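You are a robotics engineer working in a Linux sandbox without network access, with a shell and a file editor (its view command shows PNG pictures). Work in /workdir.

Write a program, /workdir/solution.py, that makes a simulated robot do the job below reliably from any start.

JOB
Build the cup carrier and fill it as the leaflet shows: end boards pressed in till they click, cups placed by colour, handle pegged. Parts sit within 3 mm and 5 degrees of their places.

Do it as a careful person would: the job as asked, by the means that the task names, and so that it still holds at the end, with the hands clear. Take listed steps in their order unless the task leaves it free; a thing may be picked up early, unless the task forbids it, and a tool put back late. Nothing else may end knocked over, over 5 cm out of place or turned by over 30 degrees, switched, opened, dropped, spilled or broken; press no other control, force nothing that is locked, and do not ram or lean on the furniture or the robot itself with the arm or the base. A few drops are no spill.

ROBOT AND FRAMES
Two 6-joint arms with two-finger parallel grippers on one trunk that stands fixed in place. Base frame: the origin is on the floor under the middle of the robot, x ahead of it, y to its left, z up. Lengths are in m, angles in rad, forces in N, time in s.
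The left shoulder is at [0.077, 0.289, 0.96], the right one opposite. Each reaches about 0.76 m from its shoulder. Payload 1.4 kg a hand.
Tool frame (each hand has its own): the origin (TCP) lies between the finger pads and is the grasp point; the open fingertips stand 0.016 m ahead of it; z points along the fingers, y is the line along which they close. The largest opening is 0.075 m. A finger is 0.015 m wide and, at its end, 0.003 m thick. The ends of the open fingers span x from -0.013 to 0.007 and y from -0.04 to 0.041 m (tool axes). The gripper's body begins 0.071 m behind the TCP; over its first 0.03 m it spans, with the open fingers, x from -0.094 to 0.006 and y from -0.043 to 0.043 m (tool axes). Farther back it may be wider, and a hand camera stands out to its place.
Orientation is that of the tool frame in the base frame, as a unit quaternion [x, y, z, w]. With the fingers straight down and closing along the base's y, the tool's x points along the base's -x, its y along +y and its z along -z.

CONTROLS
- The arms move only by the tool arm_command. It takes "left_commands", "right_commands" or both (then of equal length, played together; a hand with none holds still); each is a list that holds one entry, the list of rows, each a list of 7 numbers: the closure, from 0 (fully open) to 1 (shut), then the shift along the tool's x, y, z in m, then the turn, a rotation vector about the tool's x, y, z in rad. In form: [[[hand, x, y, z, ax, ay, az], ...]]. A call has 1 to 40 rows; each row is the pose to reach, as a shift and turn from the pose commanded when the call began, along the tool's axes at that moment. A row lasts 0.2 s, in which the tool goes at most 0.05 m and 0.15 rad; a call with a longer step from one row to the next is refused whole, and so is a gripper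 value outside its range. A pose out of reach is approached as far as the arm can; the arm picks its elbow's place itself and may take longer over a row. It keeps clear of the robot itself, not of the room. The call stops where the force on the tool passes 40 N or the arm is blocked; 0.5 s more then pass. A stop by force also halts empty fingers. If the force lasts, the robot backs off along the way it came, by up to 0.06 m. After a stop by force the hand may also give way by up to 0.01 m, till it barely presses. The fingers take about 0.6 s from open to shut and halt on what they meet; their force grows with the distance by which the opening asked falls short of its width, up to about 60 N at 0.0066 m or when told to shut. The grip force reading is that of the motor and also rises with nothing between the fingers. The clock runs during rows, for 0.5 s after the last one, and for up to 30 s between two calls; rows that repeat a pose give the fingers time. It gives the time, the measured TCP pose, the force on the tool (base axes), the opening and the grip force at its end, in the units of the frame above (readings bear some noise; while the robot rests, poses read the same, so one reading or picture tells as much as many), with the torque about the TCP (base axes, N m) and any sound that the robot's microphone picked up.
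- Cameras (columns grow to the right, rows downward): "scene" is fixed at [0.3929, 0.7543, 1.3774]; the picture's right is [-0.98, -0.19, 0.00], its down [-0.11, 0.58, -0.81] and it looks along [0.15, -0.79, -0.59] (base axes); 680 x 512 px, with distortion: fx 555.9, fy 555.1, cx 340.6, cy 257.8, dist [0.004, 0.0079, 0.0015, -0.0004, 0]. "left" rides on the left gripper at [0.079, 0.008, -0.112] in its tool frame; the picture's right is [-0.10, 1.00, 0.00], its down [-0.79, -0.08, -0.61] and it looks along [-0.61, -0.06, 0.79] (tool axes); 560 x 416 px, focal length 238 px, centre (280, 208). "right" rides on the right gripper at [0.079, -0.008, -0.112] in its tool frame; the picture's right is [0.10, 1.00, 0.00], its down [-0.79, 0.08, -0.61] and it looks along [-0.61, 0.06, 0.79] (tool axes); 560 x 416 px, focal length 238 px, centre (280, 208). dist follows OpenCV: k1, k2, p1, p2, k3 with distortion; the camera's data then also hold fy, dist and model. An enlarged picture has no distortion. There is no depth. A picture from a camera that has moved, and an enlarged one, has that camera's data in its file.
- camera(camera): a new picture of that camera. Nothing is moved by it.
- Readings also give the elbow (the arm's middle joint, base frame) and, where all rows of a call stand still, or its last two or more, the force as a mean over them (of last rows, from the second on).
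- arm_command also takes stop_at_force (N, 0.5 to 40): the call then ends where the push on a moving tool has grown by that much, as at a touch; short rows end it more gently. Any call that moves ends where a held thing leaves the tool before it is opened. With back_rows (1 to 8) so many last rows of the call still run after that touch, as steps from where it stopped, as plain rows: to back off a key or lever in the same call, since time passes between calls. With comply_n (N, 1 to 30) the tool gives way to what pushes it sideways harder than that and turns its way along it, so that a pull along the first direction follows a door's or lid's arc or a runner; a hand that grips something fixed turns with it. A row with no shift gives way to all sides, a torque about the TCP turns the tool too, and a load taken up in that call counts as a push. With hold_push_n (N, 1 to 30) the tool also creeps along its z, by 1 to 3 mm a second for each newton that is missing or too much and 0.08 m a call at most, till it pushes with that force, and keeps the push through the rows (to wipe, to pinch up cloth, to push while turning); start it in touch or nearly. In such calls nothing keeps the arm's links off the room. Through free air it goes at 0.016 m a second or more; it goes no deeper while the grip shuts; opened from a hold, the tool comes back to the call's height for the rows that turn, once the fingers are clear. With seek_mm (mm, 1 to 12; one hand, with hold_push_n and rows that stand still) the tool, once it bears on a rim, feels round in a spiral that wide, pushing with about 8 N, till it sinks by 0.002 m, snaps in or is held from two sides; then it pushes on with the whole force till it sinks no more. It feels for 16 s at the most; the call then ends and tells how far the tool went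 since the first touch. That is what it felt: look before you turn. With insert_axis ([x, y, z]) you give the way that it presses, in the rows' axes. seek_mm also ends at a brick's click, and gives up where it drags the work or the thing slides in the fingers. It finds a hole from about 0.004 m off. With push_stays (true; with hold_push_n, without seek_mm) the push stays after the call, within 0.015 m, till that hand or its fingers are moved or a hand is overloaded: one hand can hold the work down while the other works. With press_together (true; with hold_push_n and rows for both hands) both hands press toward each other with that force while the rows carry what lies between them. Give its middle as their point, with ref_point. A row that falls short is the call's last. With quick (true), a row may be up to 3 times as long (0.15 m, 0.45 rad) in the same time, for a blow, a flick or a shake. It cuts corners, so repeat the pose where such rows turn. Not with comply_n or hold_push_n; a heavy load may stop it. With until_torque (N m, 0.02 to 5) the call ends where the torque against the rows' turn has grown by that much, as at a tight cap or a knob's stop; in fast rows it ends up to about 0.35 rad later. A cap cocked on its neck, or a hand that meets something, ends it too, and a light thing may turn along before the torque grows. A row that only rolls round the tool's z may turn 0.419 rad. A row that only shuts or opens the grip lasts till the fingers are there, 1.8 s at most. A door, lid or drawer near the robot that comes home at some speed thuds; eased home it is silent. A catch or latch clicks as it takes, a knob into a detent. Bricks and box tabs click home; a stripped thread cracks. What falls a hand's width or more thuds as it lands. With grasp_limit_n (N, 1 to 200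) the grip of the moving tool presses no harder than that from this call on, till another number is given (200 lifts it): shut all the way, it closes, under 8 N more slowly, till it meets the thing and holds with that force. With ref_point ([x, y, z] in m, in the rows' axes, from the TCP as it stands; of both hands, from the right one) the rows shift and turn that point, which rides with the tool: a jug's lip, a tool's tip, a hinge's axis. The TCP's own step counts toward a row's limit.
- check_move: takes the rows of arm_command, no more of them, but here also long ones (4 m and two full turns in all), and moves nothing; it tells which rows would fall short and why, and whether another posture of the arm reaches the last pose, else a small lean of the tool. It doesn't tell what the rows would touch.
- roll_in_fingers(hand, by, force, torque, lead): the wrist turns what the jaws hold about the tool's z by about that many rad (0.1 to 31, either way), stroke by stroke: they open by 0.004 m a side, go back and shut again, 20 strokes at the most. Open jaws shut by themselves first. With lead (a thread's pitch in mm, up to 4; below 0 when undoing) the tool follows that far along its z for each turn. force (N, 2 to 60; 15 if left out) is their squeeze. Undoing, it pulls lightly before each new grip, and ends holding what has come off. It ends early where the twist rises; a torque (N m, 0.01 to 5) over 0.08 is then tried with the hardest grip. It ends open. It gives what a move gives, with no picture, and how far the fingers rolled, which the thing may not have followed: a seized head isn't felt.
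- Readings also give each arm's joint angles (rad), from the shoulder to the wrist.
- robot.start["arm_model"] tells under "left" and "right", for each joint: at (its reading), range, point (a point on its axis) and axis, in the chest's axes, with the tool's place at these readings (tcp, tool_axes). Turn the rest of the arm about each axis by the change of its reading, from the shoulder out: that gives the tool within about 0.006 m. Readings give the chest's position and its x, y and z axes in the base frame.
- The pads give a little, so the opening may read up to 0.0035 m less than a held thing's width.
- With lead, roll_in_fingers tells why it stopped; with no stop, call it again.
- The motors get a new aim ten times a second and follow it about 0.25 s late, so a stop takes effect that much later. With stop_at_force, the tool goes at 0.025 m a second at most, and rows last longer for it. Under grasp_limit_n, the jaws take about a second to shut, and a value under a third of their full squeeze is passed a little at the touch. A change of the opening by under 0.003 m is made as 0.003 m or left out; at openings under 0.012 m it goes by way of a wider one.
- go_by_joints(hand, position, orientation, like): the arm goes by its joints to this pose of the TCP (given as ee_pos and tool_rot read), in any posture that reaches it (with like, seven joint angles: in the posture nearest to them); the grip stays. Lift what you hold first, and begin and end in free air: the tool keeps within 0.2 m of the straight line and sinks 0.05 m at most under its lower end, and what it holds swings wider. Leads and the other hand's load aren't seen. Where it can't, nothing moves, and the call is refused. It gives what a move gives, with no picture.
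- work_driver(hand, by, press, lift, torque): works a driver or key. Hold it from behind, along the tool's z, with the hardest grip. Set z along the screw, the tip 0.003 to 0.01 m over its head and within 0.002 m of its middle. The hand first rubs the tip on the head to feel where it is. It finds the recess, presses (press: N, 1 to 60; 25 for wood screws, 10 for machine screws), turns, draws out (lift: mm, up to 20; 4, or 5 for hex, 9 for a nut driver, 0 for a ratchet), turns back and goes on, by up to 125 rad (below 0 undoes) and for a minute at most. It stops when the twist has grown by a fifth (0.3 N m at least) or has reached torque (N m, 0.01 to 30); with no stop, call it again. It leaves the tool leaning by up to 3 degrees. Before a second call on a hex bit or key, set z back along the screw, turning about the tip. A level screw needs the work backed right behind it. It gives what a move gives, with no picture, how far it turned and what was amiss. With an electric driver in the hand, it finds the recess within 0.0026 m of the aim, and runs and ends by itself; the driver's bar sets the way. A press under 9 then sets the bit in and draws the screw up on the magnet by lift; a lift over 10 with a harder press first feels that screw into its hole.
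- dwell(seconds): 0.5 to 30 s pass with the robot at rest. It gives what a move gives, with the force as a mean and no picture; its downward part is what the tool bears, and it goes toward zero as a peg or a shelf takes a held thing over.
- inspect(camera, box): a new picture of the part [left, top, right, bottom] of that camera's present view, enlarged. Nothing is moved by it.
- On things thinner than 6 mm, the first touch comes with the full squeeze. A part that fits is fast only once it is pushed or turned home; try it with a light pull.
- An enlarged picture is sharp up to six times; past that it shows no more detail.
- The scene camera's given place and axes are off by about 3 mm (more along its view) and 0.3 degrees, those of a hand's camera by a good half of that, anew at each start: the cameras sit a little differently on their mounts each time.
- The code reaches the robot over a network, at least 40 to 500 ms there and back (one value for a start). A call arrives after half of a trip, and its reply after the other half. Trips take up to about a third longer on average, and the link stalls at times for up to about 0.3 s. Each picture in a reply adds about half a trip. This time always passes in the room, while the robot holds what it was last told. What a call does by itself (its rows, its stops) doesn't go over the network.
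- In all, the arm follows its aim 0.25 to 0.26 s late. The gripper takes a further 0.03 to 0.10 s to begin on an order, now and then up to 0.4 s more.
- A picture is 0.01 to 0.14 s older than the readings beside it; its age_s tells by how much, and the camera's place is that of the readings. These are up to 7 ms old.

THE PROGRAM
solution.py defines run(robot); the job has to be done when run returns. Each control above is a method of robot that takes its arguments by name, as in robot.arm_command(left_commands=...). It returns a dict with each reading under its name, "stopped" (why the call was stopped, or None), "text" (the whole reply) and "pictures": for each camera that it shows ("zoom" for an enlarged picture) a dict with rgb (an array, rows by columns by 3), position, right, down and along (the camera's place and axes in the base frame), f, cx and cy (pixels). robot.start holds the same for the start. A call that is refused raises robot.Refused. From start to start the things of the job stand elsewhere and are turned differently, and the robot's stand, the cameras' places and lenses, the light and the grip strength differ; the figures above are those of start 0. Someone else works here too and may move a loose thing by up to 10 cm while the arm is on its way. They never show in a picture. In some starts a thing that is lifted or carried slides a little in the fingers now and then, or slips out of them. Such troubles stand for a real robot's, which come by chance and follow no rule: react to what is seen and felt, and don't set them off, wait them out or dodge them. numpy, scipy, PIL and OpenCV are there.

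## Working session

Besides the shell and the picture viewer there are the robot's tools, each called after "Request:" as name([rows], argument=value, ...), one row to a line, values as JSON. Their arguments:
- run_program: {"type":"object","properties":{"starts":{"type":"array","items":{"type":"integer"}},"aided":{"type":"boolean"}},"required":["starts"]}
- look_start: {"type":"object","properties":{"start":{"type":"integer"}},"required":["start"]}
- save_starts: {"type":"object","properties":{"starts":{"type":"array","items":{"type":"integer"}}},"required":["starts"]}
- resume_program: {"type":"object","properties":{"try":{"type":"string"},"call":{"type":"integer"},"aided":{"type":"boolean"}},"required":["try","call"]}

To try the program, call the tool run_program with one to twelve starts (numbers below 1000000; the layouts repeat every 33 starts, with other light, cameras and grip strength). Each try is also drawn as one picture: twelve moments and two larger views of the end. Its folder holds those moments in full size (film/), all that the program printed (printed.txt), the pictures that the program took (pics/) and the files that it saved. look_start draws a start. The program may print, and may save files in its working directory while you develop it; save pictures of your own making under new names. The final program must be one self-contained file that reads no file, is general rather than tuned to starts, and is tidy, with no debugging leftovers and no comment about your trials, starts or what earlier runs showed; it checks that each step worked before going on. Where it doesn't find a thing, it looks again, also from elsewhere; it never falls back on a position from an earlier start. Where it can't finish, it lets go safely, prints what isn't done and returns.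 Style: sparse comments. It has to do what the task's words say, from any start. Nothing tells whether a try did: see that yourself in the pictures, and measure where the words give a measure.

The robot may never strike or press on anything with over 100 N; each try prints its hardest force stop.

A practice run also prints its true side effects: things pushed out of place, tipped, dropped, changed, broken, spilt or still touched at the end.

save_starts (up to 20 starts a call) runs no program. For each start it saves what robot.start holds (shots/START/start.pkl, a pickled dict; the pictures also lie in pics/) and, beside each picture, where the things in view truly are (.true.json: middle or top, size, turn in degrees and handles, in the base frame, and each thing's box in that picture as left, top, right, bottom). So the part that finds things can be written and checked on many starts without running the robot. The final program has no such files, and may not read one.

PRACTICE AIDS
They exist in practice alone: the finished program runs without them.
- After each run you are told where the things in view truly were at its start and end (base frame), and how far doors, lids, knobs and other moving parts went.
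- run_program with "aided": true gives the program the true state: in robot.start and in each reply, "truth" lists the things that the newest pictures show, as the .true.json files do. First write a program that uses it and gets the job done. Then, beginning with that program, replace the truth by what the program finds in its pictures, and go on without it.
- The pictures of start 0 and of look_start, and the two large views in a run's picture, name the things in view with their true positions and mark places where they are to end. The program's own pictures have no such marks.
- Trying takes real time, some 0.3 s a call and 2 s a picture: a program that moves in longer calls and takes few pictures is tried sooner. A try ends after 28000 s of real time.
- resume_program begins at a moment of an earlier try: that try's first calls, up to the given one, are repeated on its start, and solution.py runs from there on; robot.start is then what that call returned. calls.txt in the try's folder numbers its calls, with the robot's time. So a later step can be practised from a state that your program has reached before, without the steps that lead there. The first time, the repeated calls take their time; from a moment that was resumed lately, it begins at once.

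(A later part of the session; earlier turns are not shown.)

```bash
cd /workdir/dev/src; cat a_geom.py b_shapes.py
```

```text
import itertools
import math

import cv2
import numpy as np
from scipy import ndimage
from scipy.optimize import least_squares
from scipy.spatial import cKDTree
from scipy.spatial.transform import Rotation

MM = 1e-3
DEG = math.pi / 180
TABLE = 0.73
EX, EY, EZ = np.eye(3)
DOWN = np.diag([-1.0, 1.0, -1.0, 1.0])
norm, inv = np.linalg.norm, np.linalg.inv


class Failed(Exception):
    pass


# ---------------------------------------------------------------- poses

def ramp(x, lo, hi):
    return np.clip((x - lo) / (hi - lo), 0, 1)


def unit(v):
    return v / np.maximum(norm(v, axis=-1, keepdims=True), 1e-12)


def wrap(a, period=2 * math.pi):
    return (a + period / 2) % period - period / 2


def pose(p=(0, 0, 0), r=(0, 0, 0)):
    T = np.eye(4)
    T[:3, :3] = r if np.ndim(r) == 2 else cv2.Rodrigues(np.array(r, float))[0]
    T[:3, 3] = p
    return T


def shift(x=0.0, y=0.0, z=0.0):
    return pose((x, y, z))


def turn(x=0.0, y=0.0, z=0.0):
    return pose(r=(x, y, z))


def flat(x, y, yaw, z=TABLE):
    return pose((x, y, z), (0, 0, yaw))


def hanging(x, y, z, heading=0.0, lean=0.0, sway=0.0):
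    """A tool pose with the fingers down; angles in degrees, a lean takes the fingertips toward the heading."""
    return flat(x, y, heading * DEG, z) @ turn(y=-lean * DEG) @ turn(x=sway * DEG) @ DOWN


def twist(T):
    return np.r_[T[:3, 3], Rotation.from_matrix(T[:3, :3]).as_rotvec()]


def untwist(d):
    return pose(d[:3], d[3:])


def apply(T, X):
    return np.asarray(X) @ T[:3, :3].T + T[:3, 3]


def yaw_of(T):
    return math.atan2(T[1, 0], T[0, 0])


def between(A, B, s):
    return A @ untwist(s * twist(inv(A) @ B))


def spread(xy, z, tilt, yaw):
    return np.array([xy * MM, xy * MM, z * MM, tilt * DEG, tilt * DEG, yaw * DEG])
# ---------------------------------------------------------------- shapes of the parts (drawn in mm)

def trapezoids(loops, normal):
    u = unit(np.cross(normal, np.eye(3)[np.argmin(np.abs(normal))]))
    v = np.cross(normal, u)
    a = np.vstack(loops)
    b = np.vstack([np.roll(loop, -1, 0) for loop in loops])
    ua, ub = a @ u, b @ u
    cuts = np.unique(np.round(ua, 4))
    out = []
    for lo, hi in zip(cuts, cuts[1:]):
        k = (ua - (lo + hi) / 2) * (ub - (lo + hi) / 2) < 0
        p, q = (a[k] + (b[k] - a[k]) * ((c - ua[k]) / (ub[k] - ua[k]))[:, None] for c in (lo, hi))
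        order = np.argsort((p + q) @ v)
        out += [[p[i], q[i], q[j], p[j]] for i, j in zip(order[::2], order[1::2])]
    return out


def band(lower, upper):
    n = len(lower)
    return [[np.array([lower[i], lower[(i + 1) % n], upper[(i + 1) % n], upper[i]])] for i in range(n)]


def tube(rings):
    return [face for lower, upper in zip(rings, rings[1:]) for face in band(lower, upper)]


def solid(rings, holes=(), pockets=()):
    """Faces of a body lofted through rings; holes run right through it, pockets open at its last ring."""
    faces = tube(rings)
    for h in (*holes, *pockets):
        faces += tube([ring[::-1] for ring in h])
    faces.append([rings[0][::-1]] + [h[0] for h in holes])
    faces.append([rings[-1]] + [h[-1][::-1] for h in (*holes, *pockets)])
    return faces + [[h[0]] for h in pockets]


class Shape:
    """A mesh: quads that hide things, and edges with the normals of their two faces."""

    def __init__(self, faces, hue=None, grain=4):
        self.hue = hue
        quads, normals, sides = [], [], {}
        for loops in faces:
            loops = [p[norm(p - np.roll(p, 1, 0), axis=1) > 1e-6] for p in loops]
            area = np.cross(loops[0], np.roll(loops[0], -1, 0)).sum(0) if len(loops[0]) > 2 else np.zeros(3)
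            if norm(area) < 1e-6:
                continue
            n = unit(area)
            simple = len(loops) == 1 and len(loops[0]) <= 4
            parts = [loops[0][[0, 1, 2, -1]]] if simple else trapezoids(loops, n)
            quads += parts
            normals += [n] * len(parts)
            for p in loops:
                keys = [tuple(x) for x in np.round(p, 4)]
                for a, b in zip(keys, keys[1:] + keys[:1]):
                    sides[a, b] = n
        edges = [(a, b, n, sides[b, a]) for (a, b), n in sides.items()
                 if a < b and (b, a) in sides and n @ sides[b, a] < 0.9995]
        self.a, self.b, self.n1, self.n2 = np.array(edges).transpose(1, 0, 2) * [[[MM]], [[MM]], [[1]], [[1]]]
        self.sharp = (self.n1 * self.n2).sum(1) < 0.87
        self.quads, self.normals = np.array(quads) * MM, np.array(normals)
        self.lo, self.hi = self.quads.min((0, 1)), self.quads.max((0, 1))
        self.centre, self.radius = (self.lo + self.hi) / 2, norm(self.hi - self.lo) / 2
        self.corners = np.array(list(itertools.product(*zip(self.lo, self.hi))))
        dots = np.vstack([scatter(quad, n, grain * MM) for quad, n in zip(self.quads, self.normals)])
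        keep = np.unique(np.round(dots[:, :3] / (0.6 * grain * MM)), axis=0, return_index=True)[1]
        self.dots, self.facing = dots[keep, :3], dots[keep, 3:]


def scatter(quad, normal, gap):
    a, b, c, d = quad
    u = np.linspace(0, 1, int(max(norm(b - a), norm(c - d)) / gap) + 2)[:, None, None]
    v = np.linspace(0, 1, int(max(norm(d - a), norm(c - b)) / gap) + 2)[:, None]
    X = ((a + u * (b - a)) * (1 - v) + (d + u * (c - d)) * v).reshape(-1, 3)
    return np.c_[X, np.tile(normal, (len(X), 1))]


def oblong(hx, hy, z, x=0, y=0, cut=0):
    pts = [(hx, cut - hy), (hx, hy - cut), (hx - cut, hy), (cut - hx, hy),
           (-hx, hy - cut), (-hx, cut - hy), (cut - hx, -hy), (hx - cut, -hy)]
    return np.array([(x + a, y + b, z) for a, b in (pts if cut else pts[1::2])], float)


def circle(r, z, x=0, n=32):
    a = np.arange(n) * 2 * math.pi / n
    return np.c_[x + r * np.cos(a), r * np.sin(a), np.full(n, float(z))]


def block(x0, x1, y0, y1, z0, z1):
    return solid([oblong((x1 - x0) / 2, (y1 - y0) / 2, z, (x0 + x1) / 2, (y0 + y1) / 2) for z in (z0, z1)])


def plate(half, thick, holes=()):
    """An upright board along x from the right half of its outline: rows of (x, z, bevel, up)."""
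    half = np.array([(*p, 0, 0)[:4] for p in half], float)
    x, z, bevel, up = np.vstack([half, half[::-1] * [-1, 1, 1, 1]]).T
    face = z - bevel * up
    rings = [np.c_[x, y + 0 * x, h] for y, h in
             ((thick / 2, face), (thick / 2 - bevel, z), (bevel - thick / 2, z), (-thick / 2, face))]
    return solid(rings, holes)


def notch(x, width, mouth, root, cut, bevel=0):
    up = 1 if mouth > root else -1
    h = up * width / 2
    pts = [(x + h + up * cut, mouth, bevel, up), (x + h, mouth - up * cut), (x + h, root),
           (x - h, root), (x - h, mouth - up * cut), (x - h - up * cut, mouth, bevel, up)]
    return [p for p in pts if p[0] > 0]


def window(hx, hz, z, y):
    return oblong(hx, hz, 0, 0, z)[:, [0, 2, 1]] + [0, y, 0]


def pocket(hx, hy, x, y, cut):
    return [oblong(hx, hy, 6, x, y), oblong(hx, hy, 14 - cut, x, y), oblong(hx + cut, hy + cut, 14, x, y)]


PITCH = 62
HOLE_Z = 122
PEG_X = 107
END_EDGE = [(74, 50), (40, 66), (18.5, 100), (18.5, 131), (11.5, 138)]
CUP_WALL = [(18.6, 0), (21.7, 8), (23.5, 36), (24.4, 72), (21.3, 72), (0.1, 8)]

BASE = Shape(solid([oblong(116, 77, z, cut=5) for z in (0, 14)], pockets=(
    [pocket(107.5, 3.4, 0, y, 1) for y in (-PITCH, 0, PITCH)]
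    + [pocket(4.3, 10.3, x, y, 1) for x in (-93, 93) for y in (-31, 31)])), 'wood')
LONG = Shape(plate([(106, 0, 1, -1), (107, 1), (107, 50, 1, 1)] + notch(93, 9, 50, 29, 2, 1)
                   + notch(31, 9, 50, 29, 2, 1), 6), 'wood')
CROSS = Shape(plate(notch(0, 7.2, 0, 21, 2) + notch(PITCH, 7.2, 0, 21, 2) + [(74, 0), (74, 42)], 8), 'wood')
END = Shape(plate(notch(0, 7.2, 8, 29, 2) + [(21, 8), (21, 1.5), (22.5, 0), (39.5, 0), (41, 1.5), (41, 8)]
                  + notch(PITCH, 7.2, 8, 29, 2) + [(74, 8)] + END_EDGE, 8,
                  [[window(7.5 + c, 8.6 + c, HOLE_Z, y) for c, y in ((1.2, 4), (0, 2.8), (0, -2.8), (1.2, -4))]]),
            'wood')
BAR = Shape(solid([oblong(122, 7, z, cut=2.5) for z in (-8, 8)],
                  [[circle(r, z, x, 16) for r, z in ((3.3, -8), (3.3, 7.5), (3.8, 8))] for x in (-PEG_X, PEG_X)]), 'wood')
PEG = Shape(solid([circle(r, z, n=24) for r, z in
                   ((1.8, -24), (3, -21.5), (3, 0), (6.8, 0), (6.8, 22.5), (4.9, 25))]), 'red')
CUPS = {hue: Shape(solid([circle(r, z) for r, z in CUP_WALL]), hue) for hue in ('blue', 'white', 'green')}
RACK = Shape(block(-56, 56, -125, 125, 0, 20), 'dark')
LEAFLET = Shape(solid([oblong(2, 210, 0, 2), oblong(2, 210, 265, 142)]), 'white', 8)
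STAND = Shape(solid([oblong(50, 22, z) for z in (0, 30)],
                    [[circle(3.5, z, x, 12) for z in (0, 30)] for x in (-25, 25)]), 'wood')

# The finger, in tool axes: (height over the TCP, its back edge in x, its thickness).
FINGER_CUTS = [(-16, -5, 3), (0, -19, 6), (10, -29, 8), (30, -60, 16), (45, -96, 23), (62, -96, 25)]
FINGERS = [Shape(solid([oblong((6.5 - x) / 2, t / 2, -h, (6.5 + x) / 2, side * t / 2)
                        for h, x, t in FINGER_CUTS[::-1]])) for side in (-1, 1)]
PALM = Shape(block(-96, 7, -44, 44, -90, -62) + solid([circle(32, z, -44, 8) for z in (-200, -90)]), grain=9)
BOOM = Shape(block(-15, 70, -14, 14, -128, -115) + block(66, 102, -26, 26, -140, -106), grain=9)
LIMBS = [Shape(block(-45, 45, -45, 45, -40, 300), grain=25), Shape(block(-40, 285, -40, 40, -20, 95), grain=25),
         Shape(block(-35, 35, -40, 40, -105, 35), grain=20)]
TRUNK = Shape(block(-100, 70, -70, 70, 600, 860) + block(-100, 110, -240, 240, 860, 1150), grain=20)
```

```bash
cd /workdir/dev/src; cat c_vision.py d_kin.py e_find.py
```

```text
# ---------------------------------------------------------------- fitting the shapes to pictures

class Node:
    """A frame that rides on its parent; it may carry a shape, and `play` is how far it may be from where it was."""

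    def __init__(self, name, shape=None, T=None, parent=None, play=None):
        self.name, self.shape, self.parent, self.play = name, shape, parent, play
        self.T = np.eye(4) if T is None else T
        self.seat = None

    def world(self):
        return self.T if self.parent is None else self.parent.world() @ self.T

    def chain(self):
        return [self] + ([] if self.parent is None else self.parent.chain())

    def attach(self, parent):
        T = self.world()
        self.parent, self.T = parent, T if parent is None else inv(parent.world()) @ T

    def dots(self):
        return apply(self.world(), self.shape.dots)

    def middle(self):
        return apply(self.world(), self.shape.centre)


def camera_pose(picture):
    u, _, vt = np.linalg.svd(np.c_[picture['right'], picture['down'], picture['along']])
    return pose(picture['position'], u @ vt)


def sample(image, uv):
    flat_uv = np.asarray(uv, np.float32).reshape(-1, 2)
    n = len(flat_uv)
    grid = np.zeros((n // 1024 + 1, 1024, 2), np.float32)
    grid.reshape(-1, 2)[:n] = flat_uv
    out = cv2.remap(image, grid, None, cv2.INTER_LINEAR, borderMode=cv2.BORDER_REPLICATE)
    return out.reshape(-1, *image.shape[2:])[:n].reshape(np.shape(uv)[:-1] + image.shape[2:])


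def hue_score(tone, hue):
    """How well tones (log colours, less that of the cloth) agree with a hue."""
    a, b, light = tone[..., 0] - tone[..., 1], tone[..., 1] - tone[..., 2], tone.mean(-1)
    if hue == 'wood':
        return ramp(a + b, 0.35, 0.58) * ramp(b - 0.35 * a, -0.05, 0.05) * ramp(a, 0, 0.1)
    if hue == 'red':
        return ramp(a - 2 * b, 0.1, 0.35) * ramp(a, 0.2, 0.4)
    if hue == 'green':
        return ramp(b - a, 0.15, 0.3) * ramp(a, 0.1, 0)
    if hue == 'blue':
        return ramp(-a - b, 0.15, 0.35)
    if hue == 'white':
        return ramp(np.hypot(a - 0.17, b - 0.2), 0.2, 0.12) * ramp(light, -0.7, -0.4)
    if hue == 'dark':
        return ramp(light, -0.1, -0.4)
    return ramp(np.hypot(a, b), 0.14, 0.07)


class View:
    """A hand's picture, taken from the frame `eye` past the nodes in `body`."""

    def __init__(self, picture, eye, body=(), cloth=None):
        self.eye, self.body = eye, list(body)
        self.f = float(picture['f'])
        self.c = np.array([picture['cx'], picture['cy']], float) - PIXEL_MIDDLE
        self.rgb = np.ascontiguousarray(picture['rgb'])
        self.size = np.array(self.rgb.shape[1::-1])
        self.cloth = self.commonest_tone() if cloth is None else cloth
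        self.tones, self.zoom = {}, 1.0

    def commonest_tone(self):
        spots = np.mgrid[0.3:0.7:0.005, -0.45:0.45:0.005, TABLE:TABLE + 1].reshape(3, -1).T
        tone = np.log(sample(cv2.blur(self.rgb, (5, 5)), self.project(spots[self.sees(spots, [])])) + 14.0)
        chroma = np.diff(tone)
        near = norm(chroma[::20, None] - chroma, axis=2) < 0.04
        return np.median(tone[near[near.sum(1).argmax()]], 0).astype(np.float32)

    def tone(self, blur):
        if blur not in self.tones:
            self.tones[blur] = np.log(cv2.GaussianBlur(self.rgb.astype(np.float32), (0, 0), blur) + 14) - self.cloth
        return self.tones[blur]

    def freeze(self):
        """Cuts the view loose from its hand, which may then move on."""
        self.eye = Node('eye', T=self.eye.world())
        self.body = [Node(n.name, n.shape, inv(self.eye.T) @ n.world(), self.eye) for n in self.body]
        return self

    def cover(self, nodes):
        """The pixels that the nodes or the robot take up."""
        mask = np.zeros(self.rgb.shape[:2], np.uint8)
        for node in [*nodes, *self.body]:
            P = apply(inv(self.eye.world()) @ node.world(), node.shape.quads)
            for quad in np.round(self.pixels(P[P[..., 2].min(1) > 0.01])).astype(np.int32):
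                cv2.fillConvexPoly(mask, quad, 1)
        return cv2.dilate(mask, np.ones((5, 5), np.uint8))

    def pixels(self, P):
        return self.f * P[..., :2] / np.maximum(P[..., 2:], 1e-3) + self.c

    def project(self, X):
        return self.pixels(apply(inv(self.eye.world()), X))

    def inside(self, uv, margin=2):
        return ((uv >= margin) & (uv <= self.size - 1 - margin)).all(-1)

    def rays(self, uv):
        uv = np.asarray(uv, float)
        return np.concatenate([(uv - self.c) / self.f, np.ones(uv.shape[:-1] + (1,))], -1)

    def on_level(self, uv, z):
        T = self.eye.world()
        d = self.rays(uv) @ T[:3, :3].T
        return T[:3, 3] + d * ((z - T[2, 3]) / d[..., 2:])

    def sees(self, X, hiders, slack=0.4 * MM):
        from_world = inv(self.eye.world())
        P = apply(from_world, X)
        seen = (P[:, 2] > 0.02) & self.inside(self.pixels(P))
        reach = 1 - slack / norm(P, axis=1)
        for node in [*self.body, *hiders]:
            pick = np.flatnonzero(seen)
            if not len(pick):
                break
            s, T = node.shape, from_world @ node.world()
            origin, d = inv(T)[:3, 3], P[pick] @ T[:3, :3] + 1e-12
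            t0, t1 = (s.lo - origin) / d, (s.hi - origin) / d
            enter, leave = np.minimum(t0, t1).max(1), np.maximum(t0, t1).min(1)
            near = (enter <= leave) & (leave > 0) & (enter < reach[pick])
            if not near.any():
                continue
            pick, d = pick[near], d[near]
            depth = ((s.quads[:, 0] - origin) * s.normals).sum(1)
            front = depth < -1e-7
            V = s.quads[front] - origin
            walls = np.cross(V, np.roll(V, -1, 1)).transpose(1, 2, 0)
            i, j = np.nonzero(np.logical_and.reduce([d @ wall <= 1e-14 for wall in walls]))
            t = depth[front][j] / np.minimum((d[i] * s.normals[front][j]).sum(1), -1e-12)
            seen[pick[i[t < reach[pick[i]]]]] = False
        return seen

    def shows(self, node, hiders):
        """The area, in pixels, over which the node should show, and the part of it that has its hue."""
        T, s = node.world(), node.shape
        step = len(s.dots) // 400 + 1
        X = apply(T, s.dots[::step] + 0.5 * MM * s.facing[::step])
        sight = self.eye.world()[:3, 3] - X
        area = (sight * (s.facing[::step] @ T[:3, :3].T)).sum(1) / norm(sight, axis=1) ** 3
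        area = np.maximum(area, 0) * self.sees(X, hiders) * step * (3.5 * MM * self.f) ** 2
        return area.sum(), area @ hue_score(sample(self.tone(0.7), self.project(X)), s.hue)


PIXEL_MIDDLE = 0.5


class Outline:
    """Points on the edges of a node that a view can see, and the picture's edges near each of them."""

    def __init__(self, view, node, hiders, gap):
        self.view, self.node = view, node
        s, T = node.shape, inv(view.eye.world()) @ node.world()
        sight = unit(inv(T)[:3, 3] - (s.a + s.b) / 2)
        f1, f2 = (s.n1 * sight).sum(1), (s.n2 * sight).sum(1)
        rim = (f1 > 0) != (f2 > 0)
        A, B = apply(T, s.a), apply(T, s.b)
        k = np.flatnonzero((rim | (s.sharp & (f1 > 0))) & (np.maximum(A[:, 2], B[:, 2]) > 0.03))
        length = norm(np.cross(s.b[k] - s.a[k], sight[k]), axis=1) * view.f / np.maximum((A + B)[k, 2] / 2, 0.08)
        count = np.clip(np.round(length / gap), 1, 150).astype(int)
        e = np.repeat(k, count)
        along = (np.arange(len(e)) - np.repeat(np.cumsum(count) - count, count) + 0.5) / np.repeat(count, count)
        span = np.repeat(length / count, count)
        X = s.a[e] + (s.b - s.a)[e] * along[:, None]
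        ok = span > 1.2
        ok[ok] = view.sees(apply(node.world(), X[ok]), hiders)
        e = e[ok]
        self.X, self.span, self.rim = X[ok], np.minimum(span[ok], gap), rim[e]
        self.tangent, self.out = unit(s.b - s.a)[e], unit(s.n1 + s.n2)[e]
        self.weight = self.span / gap
        self.edge = e

    def locate(self):
        T = inv(self.view.eye.world()) @ self.node.world()
        self.P = apply(T, self.X)
        return self.view.pixels(self.P)

    def aim(self):
        self.uv = self.locate()
        R = (inv(self.view.eye.world()) @ self.node.world())[:3, :3]
        self.along = unit(self.view.pixels(self.P + 1e-4 * self.tangent @ R.T) - self.uv)
        self.normal = self.along[:, ::-1] * [1, -1]
        outward = self.view.pixels(self.P + 1e-4 * self.out @ R.T) - self.uv
        self.normal *= np.where((self.normal * outward).sum(1) < 0, -1, 1)[:, None]

    def profile(self, reach, blur):
        """Strength of the picture's edges along each point's normal."""
        self.aim()
        step = max(0.5, blur * 0.6)
        pad = int(round((1.2 + blur) / step))
        offsets = np.arange(-int(reach / step) - pad, int(reach / step) + pad + 1) * step
        side = np.linspace(-0.4, 0.4, 5)[:, None, None] * self.span[:, None] * self.along
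        grid = (self.uv + side)[:, :, None] + offsets[:, None] * self.normal[:, None]
        tone = sample(self.view.tone(blur), grid).mean(0)
        slope = (tone[:, pad + 1:tone.shape[1] - pad + 1] - tone[:, pad - 1:-pad - 1]) * (0.6 + blur) / step
        grey = slope.mean(2)
        strength = np.sqrt(grey ** 2 + 1.5 * ((slope - grey[..., None]) ** 2).sum(2))
        own = hue_score(tone, self.node.shape.hue)
        inner, outer = own[:, :-2 * pad], own[:, 2 * pad:]
        fits = np.where(self.rim[:, None], inner, np.maximum(inner, outer))
        return offsets[pad:-pad], strength, 0.1 + 0.9 * fits

    def search(self, reach, blur):
        offsets, g, fits = self.profile(reach, blur)
        left, mid, right = g[:, :-2], g[:, 1:-1], g[:, 2:]
        worth = np.where((mid > left) & (mid >= right), ramp(mid, 0.015, 0.3) ** 0.7 * fits[:, 1:-1], 0)
        where = offsets[1:-1] + (offsets[1] - offsets[0]) * np.clip(
            (right - left) / np.maximum(2 * (2 * mid - left - right), 1e-9), -0.5, 0.5)
        top = np.argsort(-worth, 1)[:, :5]
        self.found, self.worth = np.take_along_axis(where, top, 1), np.take_along_axis(worth, top, 1)

    def match(self, width):
        miss = self.found - ((self.locate() - self.uv) * self.normal).sum(1)[:, None]
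        w = self.worth * np.exp(-0.5 * (miss / width) ** 2)
        total = w.sum(1)
        return (w * miss).sum(1) / (total + 1e-9), total / (total + 0.12)

    def jacobian(self, free):
        eye, P = self.view.eye.world(), self.P
        grad = np.c_[self.normal, -(self.normal * P[:, :2]).sum(1) / P[:, 2]] * (self.view.f / P[:, 2:]) @ eye[:3, :3].T
        X = apply(eye, P)
        J = np.zeros((len(P), 6 * len(free)))
        for i, node in enumerate(free):
            sign = (node in self.node.chain()) - (node in self.view.eye.chain())
            if sign:
                T = node.world()
                J[:, 6 * i:6 * i + 6] = sign * np.c_[grad @ T[:3, :3], np.cross(X - T[:3, 3], grad) @ T[:3, :3]]
        return J


COARSE = [(14, 2.0, 6, 3), (7, 1.2, 3, 1.5), (4, 0.7, 1.5, 0.7), (3, 0.7, 0.8, 0.6)]
FINE = COARSE[1:]


class Fit:
    """Moves the nodes in `free` (node: spread of its prior) till the edges of `nodes` lie on those in the views."""

    def __init__(self, views, nodes, hiders, free, stages=COARSE, priors=None, gap=9):
        order = list(free)
        priors = {**{n: n.T if n.seat is None else n.seat for n in order}, **(priors or {})}
        stiff = np.concatenate([np.maximum(free[n], 1e-6) ** -2.0 for n in order] or [np.zeros(0)])
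        H = np.diag(stiff)
        for k, (reach, blur, wide, narrow) in enumerate(stages):
            if k in (0, len(stages) - 2):
                lines = [Outline(v, n, hiders, gap) for v in views for n in nodes]
                lines = [o for o in lines if len(o.X)]
            scales = [o.view.zoom ** (0.3 + 0.23 * (len(stages) - 1 - k)) for o in lines]
            for o, scale in zip(lines, scales):
                o.search(reach * scale, blur * scale)
            J = np.vstack([o.jacobian(order) for o in lines] or [np.zeros((0, len(stiff)))])
            for width in np.geomspace(wide, narrow, 6) if lines and order else ():
                miss, w = np.hstack([np.array(o.match(width * s)) * [o.weight ** 0, o.weight / (1 + width * s) ** 2]
                                     for o, s in zip(lines, scales)])
                off = np.concatenate([twist(inv(priors[n]) @ n.T) for n in order])
                H = J.T @ (J * w[:, None]) + np.diag(stiff)
                step = 1.3 * np.linalg.solve(H, J.T @ (w * miss) - stiff * off)
                for i, n in enumerate(order):
                    n.T = n.T @ untwist(step[6 * i:6 * i + 6])
        self.lines, self.order, self.covariance = lines, order, np.linalg.inv(H)
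        self.cost = sum(((twist(inv(priors[n]) @ n.T) / np.maximum(free[n], 1e-6)) ** 2).sum() for n in order)
        for o in lines:
            o.hold = o.match(0.8 * o.view.zoom ** 0.5)[1]

    def support(self, nodes, view=None):
        """The share of the nodes' edge points that the pictures bear out, and their number."""
        lines = [o for o in self.lines if o.node in nodes and view in (None, o.view)]
        count = sum(o.weight.sum() for o in lines)
        return sum((o.hold * o.weight).sum() for o in lines) / max(count, 1e-6), count

    def doubt(self, node):
        i = 6 * self.order.index(node)
        return np.sqrt(np.diag(self.covariance)[i:i + 6])
# ---------------------------------------------------------------- the arm's joints

Q_LOW = np.array([-2.583, -1.536, 0.035, -1.536, 0.035, -2.059])
Q_HIGH = np.array([3.019, 2.059, 3.054, 1.536, 3.107, 2.059])
UPPER_ARM, FOREARM, FOREARM_BEND = 0.264, math.hypot(0.245, 0.06), math.atan2(0.06, 0.245)
WRIST_LINK, WRIST = 0.074, np.array([-0.044, 0.0, -0.1663])


def links(side, q):
    """The frames of the six joints and the tool's pose; side is 1 for the left arm, -1 for the right."""
    steps = [(shift(0.06, 0.3 * side, 0.96), turn(z=-side * q[0])), (shift(x=0.02), turn(y=q[1])),
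             (shift(z=UPPER_ARM), turn(y=q[2] - math.pi / 2)), (shift(0.245, 0, 0.06), turn(y=q[3] - math.pi / 2)),
             (shift(z=-WRIST_LINK), turn(x=side * (q[4] - math.pi / 2))), (np.eye(4), turn(z=side * q[5]))]
    frames = list(itertools.accumulate((a @ b for a, b in steps), np.matmul))
    return frames + [frames[-1] @ DOWN @ pose(-WRIST)]


def forward(side, q):
    return links(side, q)[-1]


def joint_rates(side, q):
    frames = links(side, q)
    axes = np.array([sign * F[:3, k] for F, k, sign in zip(frames, (2, 1, 1, 1, 0, 2), (-side, 1, 1, 1, side, side))])
    arms = frames[-1][:3, 3] - np.array([F[:3, 3] for F in frames[:6]])
    return np.r_[np.cross(axes, arms).T, axes.T]


def backward(side, T, offsets=0.0):
    """Joint angles (elbow up) for one pose or a stack of poses, and how far they stay inside their limits."""
    R = T[..., :3, :3]
    x, y, z = np.moveaxis(T[..., :3, 3] + R @ WRIST - [0.06, 0.3 * side, 0.96], -1, 0)
    az = np.arctan2(y, x)
    c, s = np.cos(az)[..., None], np.sin(az)[..., None]
    M = R @ DOWN[:3, :3]
    radial, sideways, up = c * M[..., 0, :] + s * M[..., 1, :], c * M[..., 1, :] - s * M[..., 0, :], M[..., 2, :]
    pitch = np.arctan2(radial[..., 2], up[..., 2])
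    r, h = np.hypot(x, y) - 0.02 + WRIST_LINK * np.sin(pitch), z + WRIST_LINK * np.cos(pitch)
    cos_elbow = (r * r + h * h - UPPER_ARM ** 2 - FOREARM ** 2) / (2 * UPPER_ARM * FOREARM)
    elbow = np.arccos(np.clip(cos_elbow, -1, 1))
    q2 = np.arctan2(r, h) - np.arctan2(FOREARM * np.sin(elbow), UPPER_ARM + FOREARM * np.cos(elbow))
    q3 = elbow + FOREARM_BEND
    q = np.stack([-side * az, q2, q3, pitch + math.pi - q2 - q3,
                  math.pi / 2 - side * np.arcsin(np.clip(sideways[..., 2], -1, 1)),
                  side * np.arctan2(sideways[..., 0], sideways[..., 1])], -1) - offsets
    return q, np.minimum(np.minimum(q - Q_LOW, Q_HIGH - q).min(-1), 3 * (0.97 - cos_elbow))
# ---------------------------------------------------------------- finding things on the table

CELL = 2 * MM
ANYWHERE = np.array([[0.1, -0.76], [1.0, 0.76]])


def lattice(bounds):
    return np.stack(np.meshgrid(*(np.arange(lo, hi, CELL) for lo, hi in bounds.T), indexing='ij'), -1)


def overhead(views, hue, spots, z, known):
    """A map of the level z: 1 where the views show the hue, -1 where they show another, 0 where unseen."""
    total, weight = np.zeros((2,) + spots.shape[:2], np.float32)
    for view in views:
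        T = inv(view.eye.world())
        P = (spots @ T[:3, :2].T + (T[:3, 2] * z + T[:3, 3])).astype(np.float32)
        uv = view.pixels(P).astype(np.float32)
        free = 1 - view.cover(known).astype(np.float32)
        score = (2 * hue_score(view.tone(0.7), hue) - 1) * free
        w = (P[..., 2] > 0.05) * (0.4 / norm(P, axis=-1)) ** 3
        total += w * cv2.remap(score.astype(np.float32), uv, None, cv2.INTER_LINEAR)
        weight += w * cv2.remap(free, uv, None, cv2.INTER_LINEAR)
    return total / (weight + 0.02)


def table_bounds(views):
    spots = lattice(ANYWHERE)
    cloth = ndimage.binary_opening(overhead(views, 'cloth', spots, TABLE, []) > 0.3, np.ones((7, 7)))
    labels, count = ndimage.label(cloth)
    if not count:
        raise Failed('the table is not in sight')
    sizes = np.bincount(labels.ravel())[1:]
    return np.percentile(spots[np.isin(labels, 1 + np.flatnonzero(sizes > 0.3 * sizes.max()))], [0.2, 99.8], axis=0)


def footprint(root, nodes):
    quads = np.vstack([apply(inv(root.world()) @ n.world(), n.shape.quads) for n in nodes])[..., 1::-1] / CELL
    half = int(norm(quads, axis=-1).max()) + 7
    inner = np.zeros((2 * half + 1,) * 2, np.uint8)
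    for quad in np.round((quads + half) * 16).astype(np.int32):
        cv2.fillConvexPoly(inner, quad, 1, shift=4)
    inner = ndimage.binary_fill_holes(inner)
    away = ndimage.distance_transform_edt(~inner)
    ring = (away > 1) & (away < 5.5)
    return (inner / inner.sum() - 0.7 * ring / ring.sum()).astype(np.float32), half


def likely_places(views, root, nodes, known, bounds, level, period):
    """Poses on the table at which the nodes' footprint stands out, best first."""
    template, half = footprint(root, nodes)
    spots = lattice(bounds + [[-half * CELL], [half * CELL]])
    seen = overhead(views, nodes[0].shape.hue, spots, TABLE + level, known)
    best, yaws = np.full((2,) + seen.shape, -1, np.float32)
    for yaw in np.arange(0, period + 1e-6, min(2.5 / half, 0.26)):
        M = cv2.getRotationMatrix2D((half, half), yaw / DEG, 1)
        score = cv2.filter2D(seen, -1, cv2.warpAffine(template, M, template.shape))
        yaws[score > best] = yaw
        best = np.maximum(best, score)
    best[((spots < bounds[0]) | (spots > bounds[1])).any(-1)] = -1
    while best.max() > 0.35:
        k = np.unravel_index(best.argmax(), best.shape)
        yield flat(*spots[k], yaws[k])
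        best[norm(spots - spots[k], axis=-1) < 0.014] = -1


def evidence(views, nodes, hiders, fit):
    """From 0 to 1: how well edges and hues bear the nodes out."""
    area, hue = np.sum([v.shows(n, hiders) for v in views for n in nodes], 0)
    share, count = fit.support(nodes)
    return share * min(1, 1.25 * hue / (area + 1e-6)) * count / (count + 2)


def search(views, root, nodes, known, bounds, level, period, play=spread(8, 0, 0, 5), count=5):
    """Puts `root` where the views show its nodes best, and tells the evidence for that."""
    best = 0.0, root.T
    hiders = known + nodes
    for place in itertools.islice(likely_places(views, root, nodes, known, bounds, level, period), count):
        for yaw in (0, math.pi)[:1 + (period > math.pi)]:
            root.T = place @ turn(z=yaw)
            if any(n.shape is k.shape and norm(n.middle() - k.middle()) < 0.9 * min(n.shape.hi - n.shape.lo)
                   for n in nodes for k in known):
                continue
            chosen = sorted(views, key=lambda v: -v.shows(nodes[len(nodes) // 2], hiders)[0])[:4]
            fit = Fit(chosen, nodes, hiders, {root: play})
            best = max(best, (evidence(chosen, nodes, hiders, fit), root.T), key=lambda b: b[0])
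    root.T = best[1]
    return best[0]
```

```bash
cd /workdir/dev/src; cat f_hand.py g_survey.py h_stock.py i_space.py
```

```text
# ---------------------------------------------------------------- one arm with its hand and camera

OPEN = 0.075
LASH = np.array([2.1, 2.0, 0.8, 0.0, 0.9, 0.8]) * 1e-3
STIFFNESS = np.array([80.0, 80, 80, 20, 20, 20])
FRICTION = np.array([4.9, 3, 7, 5.3, 7.2, 6.6]) * 1e-3
FRICTION_PER_REACH = np.array([0, 25, 0, 0, 0, 0]) * 1e-3
CLOSE_ENOUGH = np.array([1.0, 1.2, 1.5, 2, 3, 3]) * 1e-3
SHAKE, SHAKE_PERIODS = np.array([2.2, 1.6, 2.2, 3, 3, 3]), np.array([4.3, 3.4, 5.2, 3.8, 4.7, 3.1])
ERRORS = np.r_[[0.003] * 3, 0.007, 0.007, 0.003, 0.01, 0.015, 0.015, [0.04] * 3, [0.0014] * 3, [0.002] * 3]


class Stopped(Failed):
    pass


class Hand:
    """Keeps the tool's true pose, from the readings and what the pictures showed to be amiss with them."""

    def __init__(self, robot, name, side):
        self.robot, self.name, self.side = robot, name, side
        self.tool = Node(name, play=spread(2.5, 2.5, 0.4, 0.4))
        self.eye = Node('camera', parent=self.tool)
        self.fingers = [Node('finger', shape, parent=self.tool) for shape in FINGERS]
        self.gripper = self.fingers + [Node('palm', shape, parent=self.tool) for shape in (PALM, BOOM)]
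        self.limbs = [Node('limb', shape) for shape in LIMBS]
        self.body = self.gripper + self.limbs
        self.frame, self.offsets, self.slack = np.eye(4), np.zeros(6), np.eye(4)
        self.way, self.push = np.zeros(6), np.zeros(3)
        self.sag = np.zeros(6)
        self.closure, self.load, self.cloth = 0.0, None, None
        self.read(robot.start)
        self.goal, self.aim = self.q, self.tool.T
        picture = robot.start['pictures'][name]
        self.mount = self.eye.T = inv(self.tool.T) @ camera_pose(picture)
        self.lens = View(picture, self.eye, self.gripper[:3], np.zeros(3))
        self.lens.rgb = None  #DBG

    def set_errors(self, errors):
        errors, shoulder = errors * ERRORS, shift(0.06, 0.3 * self.side, 0.96)
        self.frame, self.offsets = shoulder @ untwist(errors[:6]) @ inv(shoulder), errors[6:12]
        self.eye.T = self.mount @ untwist(errors[12:])

    def pose_at(self, q):
        return self.frame @ forward(self.side, q + self.offsets) @ self.slack

    def joints_for(self, T):
        return backward(self.side, inv(self.frame) @ T @ inv(self.slack), self.offsets)

    def limbs_at(self, q):
        return [self.frame @ F for F in links(self.side, q + self.offsets)[1:4]]

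    def read(self, reply):
        """The joint readings are coarse, so the tool's pose is used to sharpen them."""
        q = np.delete(reply[self.name + '_joint angles'], 2)
        T = pose(reply[self.name + '_ee_pos'], Rotation.from_quat(reply[self.name + '_tool_rot']).as_matrix())
        F, weight = forward(self.side, q), np.array([6, 6, 6, 1, 1, 1])
        miss = np.r_[T[:3, 3] - F[:3, 3], twist(T @ inv(F))[3:]]
        J = joint_rates(self.side, q) * weight[:, None]
        self.q = q + np.linalg.solve(J.T @ J + np.eye(6), J.T @ (miss * weight)) - LASH * self.way
        self.width = float(reply[self.name + '_grip_width'])
        self.force = np.array(reply[self.name + '_ft_force'])
        self.refresh()

    def refresh(self):
        self.tool.T = self.pose_at(self.q)
        for finger, side in zip(self.fingers, (-1, 1)):
            finger.T = shift(y=side * self.width / 2)
        for limb, T in zip(self.limbs, self.limbs_at(self.q)):
            limb.T = T

    def trust(self):
        """Takes the tool's pose, as a fit has left it, for the true one."""
        self.slack = self.slack @ inv(self.pose_at(self.q)) @ self.tool.T

    def hull(self, width):
        return np.vstack([FINGERS[0].dots - EY * width / 2, FINGERS[1].dots + EY * width / 2, PALM.dots, BOOM.dots])

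    def ghost(self, q):
        """The arm and hand as they would stand at these joint angles."""
        return ([Node(n.name, n.shape, self.pose_at(q) @ n.T) for n in self.gripper]
                + [Node('limb', shape, T) for shape, T in zip(LIMBS, self.limbs_at(q))])

    def jump(self, T):
        """Goes by the robot's own path to a pose as it is read; for free air only."""
        q = backward(self.side, T)[0]
        self.way = np.where(abs(q - self.goal) > 0.03, np.sign(q - self.goal), self.way)
        self.read(self.robot.go_by_joints(hand=self.name, position=T[:3, 3].tolist(), like=np.insert(q, 2, 0).tolist(),
                                          orientation=Rotation.from_matrix(T[:3, :3]).as_quat().tolist()))
        self.goal, self.aim = q, T

    def send(self, poses, **options):
        rows, last, text = [], self.aim, ''
        for T in poses:
            step = twist(inv(last) @ T)
            n = int(max(norm(step[:3]) / 0.048, norm(step[3:]) / 0.14)) + 1
            rows += [between(last, T, (k + 1) / n) for k in range(n)]
            last = T
        for k in range(0, len(rows), 40):
            chunk = [[self.closure, *twist(inv(self.aim) @ T).tolist()] for T in rows[k:k + 40]]
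            reply = self.robot.arm_command(**{self.name + '_commands': [chunk]}, **options)
            self.aim = rows[k:k + 40][-1]
            self.read(reply)
            text += reply['text']
            spy_reply(self, reply)  #DBG
            if reply['stopped'] or 'out of reach' in reply['text']:
                self.goal, self.aim, self.push = self.q, forward(self.side, self.q), np.zeros(3)
                if not reply['stopped']:
                    self.jump(self.aim)
                raise Stopped(f'the {self.name} arm was stopped: {reply["stopped"] or "out of reach"}')
        return text

    def friction(self, q):
        return FRICTION + FRICTION_PER_REACH * norm(joint_rates(self.side, q)[:3, 0])

    def command(self, q, push):
        q = q + self.sag + joint_rates(self.side, q)[:3].T @ push / STIFFNESS
        return forward(self.side, np.clip(q, Q_LOW + 0.004, Q_HIGH - 0.004))

    def shake(self, push, vigour=1.0, rows=12):
        """Jiggles all joints just past their friction while pushing lightly, so that a part slips into its seat."""
        t = np.arange(1, rows + 1)[:, None]
        waves = np.sin(2 * math.pi * t / SHAKE_PERIODS + 1e4 * self.q) * np.minimum(np.minimum(t, rows - t) / 2, 1)
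        self.push, self.way = np.array(push, float), np.zeros(6)
        return self.send([self.command(self.goal + w * vigour * SHAKE * self.friction(self.goal), self.push) for w in waves])

    def drive(self, path, pace=1.0, push=(0, 0, 0), free=True):
        """Eases the joints along a path, leading them by what friction holds back and by what `push` (N) needs."""
        path = np.vstack([self.q if free else self.goal, path])
        path = np.vstack([path[0]] + [np.linspace(a, b, int(abs(b - a).max() / 0.05) + 2)[1:]
                                      for a, b in zip(path, path[1:])])
        poses = [forward(self.side, q) for q in path]
        steps = np.array([twist(inv(a) @ b) for a, b in zip(poses, poses[1:])])
        effort = np.r_[0, np.cumsum(np.maximum(norm(steps[:, :3], axis=1) / 0.035, norm(steps[:, 3:], axis=1) / 0.1)
                                    + 1e-9)] / pace
        u = np.linspace(0, 1, int(max(1.5 * effort[-1], norm(push - self.push) / 2.5)) + 3)[1:]
        u = u * u * (3 - 2 * u)
        rows = np.array([np.interp(u * effort[-1], effort, column) for column in path.T]).T
        aims, run = [], np.zeros(6)
        for q, change, s in zip(rows, np.diff(np.vstack([path[0], rows]), axis=0), u):
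            self.way = np.clip(self.way + change / 2e-3, -1, 1)
            run = np.where(run * change >= 0, run, 0) + change
            drag = self.friction(q) * np.sign(run) * (abs(run) > CLOSE_ENOUGH)
            aims.append(self.command(q + drag, self.push + s * (push - self.push)))
        self.goal, self.push = path[-1], np.array(push, float)
        before = self.q  #DBG
        text = self.send(aims)
        spy_move(self, before, drag, pace, free)  #DBG
        if free:
            self.sag += [0.25, 0.45, 0.45, 0.45, 0.25, 0.25] * np.clip(self.goal - self.q, -0.012, 0.012) * (drag != 0)
            self.sag = np.clip(self.sag, -0.03, 0.03)
        return text

    def straight(self, T, start):
        start = self.pose_at(start)
        count = int(norm(T[:3, 3] - start[:3, 3]) / 0.01) + 1
        q = self.joints_for(np.array([between(start, T, (k + 1) / count) for k in range(count)]))[0]
        return np.clip(q, Q_LOW, Q_HIGH)

    def slide(self, T, pace=0.3, push=(0, 0, 0), free=True):
        return self.drive(self.straight(T, self.q if free else self.goal), pace, push, free)

    def relax(self):
        self.goal = self.q
        self.drive(self.q, free=False)

    def open(self, width):
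        self.closure = float(np.clip(1 - width / OPEN, 0, 1))
        return self.send([self.aim] * 2)

    def shut(self, force):
        self.closure = 1.0
        return self.send([self.aim] * 5, grasp_limit_n=force)

    def view(self, focus=None, hiders=()):
        """A picture, enlarged about the points `focus` as far as the camera has them in view."""
        size = self.lens.size
        uv = np.array([[0, 0], size]) if focus is None else np.clip(self.lens.project(focus), 0, size)
        part = max((np.ptp(uv, axis=0) + 24) / size)
        if part > 0.9:
            picture = self.robot.camera(camera=self.name)['pictures'][self.name]
        else:
            half = max(part, 0.25) * size / 2
            middle = np.clip((uv.min(0) + uv.max(0)) / 2, half, size - half)
            box = np.round(np.r_[middle - half, middle + half]).astype(int).tolist()
            picture = self.robot.inspect(camera=self.name, box=box)['pictures']['zoom']
        view = View(picture, self.eye, [*self.lens.body, *hiders], self.cloth)
        view.zoom, self.cloth = view.f / self.lens.f, view.cloth
        return view
# ---------------------------------------------------------------- the first look round

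SURVEY = [(0.35, 0.10, 1.01, -10, 6, 0), (0.44, 0.12, 1.04, -15, 28, 0), (0.46, 0.30, 1.04, 0, 28, 0),
          (0.36, 0.34, 1.01, 5, 0, 0), (0.42, 0.24, 0.98, -90, 12, 0), (0.40, 0.12, 1.0, 60, 0, -20),
          (0.33, 0.36, 1.0, -50, 35, 0)]
PARKED = (0.28, 0.48, 1.0, 0, 0, 0)


def stance(hand, numbers):
    return hanging(*np.multiply(numbers, [1, hand.side, 1, hand.side, 1, hand.side]))


def calibrate(hands, base, sightings):
    """Fits the arms' errors and the base's place to sightings (hand, joints, camera pose from the base, doubt)."""
    start = base.T
    weights = [np.linalg.cholesky(inv(0.3 * doubt + np.diag(spread(0.4, 0.4, 0.07, 0.07) ** 2))).T
               for *_, doubt in sightings]

    def misses(x):
        for hand, errors in zip(hands, x[3:].reshape(2, -1)):
            hand.set_errors(errors)
        base.T = start @ flat(*x[:3] * 0.03, 0)
        return np.r_[np.concatenate([keep * W @ twist(inv(base.T @ seen) @ hand.pose_at(q) @ hand.eye.T)
                                     for (hand, q, seen, _), W, keep in zip(sightings, weights, kept)]), x]

    kept, x = np.ones(len(sightings)), np.zeros(3 + 2 * len(ERRORS))
    while True:
        x = least_squares(misses, x, method='lm', ftol=1e-3).x
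        errors = norm(misses(x)[:-len(x)].reshape(-1, 6), axis=1)
        spy('calibration', errors.round(1), round(x @ x))  #DBG
        if errors.max() < 6:
            return kept.sum(), x @ x
        kept[errors.argmax()] = 0


def sighting(hand, q, view, base):
    fit = Fit([view], [base], [base], {view.eye: spread(15, 15, 2, 2)})
    if evidence([view], [base], [base], fit) > 0.65 and fit.support([base])[1] > 40:
        return [(hand, q, inv(base.T) @ view.eye.T, fit.covariance)]
    return []


def survey(hands, base):
    """Takes pictures all over the table, and learns from the base in them how each arm is off."""
    shots, sightings = [], []
    for hand in hands:
        hand.slack = np.eye(4)
        hand.jump(stance(hand, PARKED))
    for hand in hands:
        for numbers in SURVEY:
            hand.jump(stance(hand, numbers))
            shots.append((hand, hand.q, hand.view().freeze()))
        hand.jump(stance(hand, PARKED))
    for hand in hands:
        for _, q, view in (shot for shot in shots if shot[0] is hand):
            found = Node('base', BASE)
            if search([view], found, [found], [], ANYWHERE * [0.8, 0.45], 0.014, math.pi, spread(15, 15, 4, 5), 3) > 0.75:
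                if not sightings:
                    base.T = flat(*found.T[:2, 3], yaw_of(found.T))
                found.T = found.T @ turn(z=0 if found.T[:, 0] @ base.T[:, 0] > 0 else math.pi)
                sightings += sighting(hand, q, view, found)
            if sum(s[0] is hand for s in sightings) > 1:
                break
    for final in (False, False, True):
        if len({s[0] for s in sightings}) < 2:
            return None
        kept, strain = calibrate(hands, base, sightings)
        for hand, q, view in shots:
            view.eye.T = hand.pose_at(q) @ hand.eye.T
        if not final:
            sightings = [s for shot in shots for s in sighting(*shot, base)]
    for hand in hands:
        hand.refresh()
    fair = kept >= max(7, len(sightings) - 2) and strain < 90 and min(
        sum(s[0] is hand for s in sightings) for hand in hands) > 2
    return [view for *_, view in shots] if fair else None
# ---------------------------------------------------------------- what is on the table

LOOSE = spread(3, 0, 0, 2)
IN_RACK = np.array([2 * MM, 0.5 * MM, 0, 1.5 * DEG, 0, 0.4 * DEG])

# The ways in which a thing may rest: its pose over its foot, the level that shows best (mm), its period in yaw.
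RESTS = {BASE: [(shift(), 14, 180)], BAR: [(shift(z=8 * MM), 12, 180)], STAND: [(shift(), 29, 180)],
         PEG: [(shift(z=6.8 * MM) @ turn(y=math.pi / 2), 7, 360), (shift(z=30 * MM), 48, 0)],
         **{shape: [(shift(), 66, 0)] for shape in CUPS.values()}}


def loose(name, shape, T=None):
    return Node(name, shape, RESTS.get(shape, [[None]])[0][0], Node('foot', T=T, play=LOOSE))


def seated(T, parent, play):
    node = Node('seat', T=T, parent=parent, play=play)
    node.seat = T
    return node


def hunt(views, node, known, bounds):
    """Looks for a loose thing; tells the evidence for the place that it gives it."""
    found = []
    for node.T, level, period in RESTS[node.shape]:
        worth = search(views, node.parent, [node], known, bounds, level * MM, period * DEG, spread(8, 0, 0, 8))
        found.append((worth, node.T, node.parent.T))
    worth, node.T, node.parent.T = max(found, key=lambda f: f[0])
    return worth


def find_leaflet(views, leaflet, known, bounds):
    best = 0, None
    spots = lattice(bounds)
    white = overhead(views, 'white', spots, TABLE + 5 * MM, known)
    cloth = np.maximum(overhead(views, 'cloth', spots, TABLE, known), 0)
    for yaw in np.arange(-40, 41, 1.5):
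        strip = np.zeros((231, 231), np.float32)
        strip[116:126, 10:221] = 1 / 2110
        strip = cv2.warpAffine(strip, cv2.getRotationMatrix2D((115, 115), yaw, 1), strip.shape)
        score = cv2.filter2D(white, -1, strip) + cv2.filter2D(cloth, -1, strip[::-1, ::-1].copy())
        k = np.unravel_index(score.argmax(), score.shape)
        best = max(best, (score[k], flat(*spots[k], yaw * DEG)), key=lambda b: b[0])
    if best[0] > 0:
        leaflet.parent.T = best[1]
        Fit(views, [leaflet], known, {leaflet.parent: spread(10, 0, 0, 3)})
    return best[0]


class Stock:
    """The things of the job, as the survey's pictures show them."""

    def __init__(self, views, base):
        self.bounds, self.base = table_bounds(views), base
        self.rack = loose('rack', RACK)
        names = ['long slat'] * 3 + ['cross slat'] * 2 + ['end board'] * 2
        self.plates = [Node(name, shape, parent=seated(shift(0, (k - 3) * 36 * MM, 6 * MM), self.rack.parent, IN_RACK))
                       for k, (name, shape) in enumerate(zip(names, [LONG] * 3 + [CROSS] * 2 + [END] * 2))]
        self.cups = [loose(hue + ' cup', CUPS[hue]) for hue in ('green', 'blue', 'white') for _ in range(2)]
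        self.bar, self.stand = loose('handle bar', BAR), loose('peg block', STAND)
        self.leaflet, self.pegs = loose('leaflet', LEAFLET), [loose('peg', PEG) for _ in range(2)]
        self.things = [base]
        self.enter(search(views, self.rack.parent, self.plates, self.things, self.bounds, 0.04, 2 * math.pi),
                   self.rack, *self.plates)
        self.enter(find_leaflet(views, self.leaflet, self.things, self.bounds), self.leaflet)
        for node in [*self.cups, self.bar, self.stand, *self.pegs]:
            self.enter(hunt(views, node, self.things, self.bounds), node)

    def enter(self, worth, *nodes):
        spy(nodes[0].name, round(worth, 2), nodes[0].middle())  #DBG
        if worth < 0.35:
            raise Failed(f'the {nodes[0].name} was not found')
        self.things += nodes
# ---------------------------------------------------------------- where a hand can go

FAR_OFF = 0.03
TIGHT = 3.5 * MM


class Space:
    """How far a hand, with what it carries, stays from the things, the table and the rest of the robot."""

    def __init__(self, hand, things, other=None):
        self.hand = hand
        self.things = cKDTree(np.vstack([n.dots() for n in things]))
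        self.other = other and cKDTree(np.vstack([n.dots() for n in other.body]))
        self.trunk = cKDTree(TRUNK.dots)

    def gap(self, q, hull, floor=TABLE):
        X = apply(self.hand.pose_at(q), hull)
        arm = np.vstack([X[::3]] + [apply(T, s.dots) for s, T in zip(LIMBS, self.hand.limbs_at(q))])
        gaps = [FAR_OFF, X[:, 2].min() - floor, nearest(self.things, X), nearest(self.things, arm[len(X) // 3:]),
                nearest(self.trunk, X[::3], 0.015)]
        return min(gaps + [nearest(self.other, arm, 0.05)] if self.other else gaps)

    def passes(self, path, hull, least):
        legs = [np.linspace(a, b, int(abs(b - a) @ [30, 30, 25, 18, 15, 8]) + 2) for a, b in zip(path, path[1:])]
        return all(self.gap(q, hull) >= least for q in sorted(np.vstack([path[0], *legs]), key=lambda q: q[1] * 977 % 1))


def nearest(tree, X, margin=0.0):
    return tree.query(X, distance_upper_bound=FAR_OFF + margin)[0].min() - margin


def raised(hand, q, height):
    """Joint angles that take the tool straight up, or as nearly so as the wrist allows."""
    T = shift(z=height) @ hand.pose_at(q)
    outward = np.cross(unit((T[:3, 3] - hand.limbs_at(q)[0][:3, 3]) * [1, 1, 0]), EZ)
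    tilts = [pose(T[:3, 3], pose(r=outward * a)[:3, :3] @ T[:3, :3]) for a in np.arange(0, 0.9, 0.03)]
    joints, margin = hand.joints_for(np.array(tilts))
    return joints[np.argmax(margin > 0.03)] if margin.max() > 0.03 else q


def route(space, start, goal, hull):
    """Joint-space stations of a clear way, or None."""
    hand, random = space.hand, np.random.default_rng(0)
    ends = min(space.gap(start, hull), space.gap(goal, hull))
    for least in (0.025, 0.015, 0.008):
        if space.passes([start, goal], hull, max(least, min(0.01, ends)) if ends > least else 0.012):
            return [goal]
        ups, downs = ([raised(hand, q, h) for h in (0, 0.04, 0.08, 0.13, 0.19)] for q in (start, goal))
        ups, downs = ([(k, q) for k, q in enumerate(column) if space.gap(q, hull) >= least
                       and space.passes(column[:k + 1], hull, min(0.6 * ends, least))] for column in (ups, downs))
        pairs = sorted(itertools.product(ups, downs), key=lambda p: p[0][0] + p[1][0])
        for (i, up), (k, down) in pairs:
            if space.passes([up, down], hull, least):
                return [up][:i] + [down][:k] + [goal]
        for (i, up), (k, down) in pairs[::-1][:3] * 12:
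            via = np.clip((up + down) / 2 + random.normal([0, -0.3, 0, 0.1, 0, 0], 0.25), Q_LOW + 0.1, Q_HIGH - 0.1)
            if space.passes([up, via, down], hull, least):
                return [up][:i] + [via] + [down][:k] + [goal]
    return None
```

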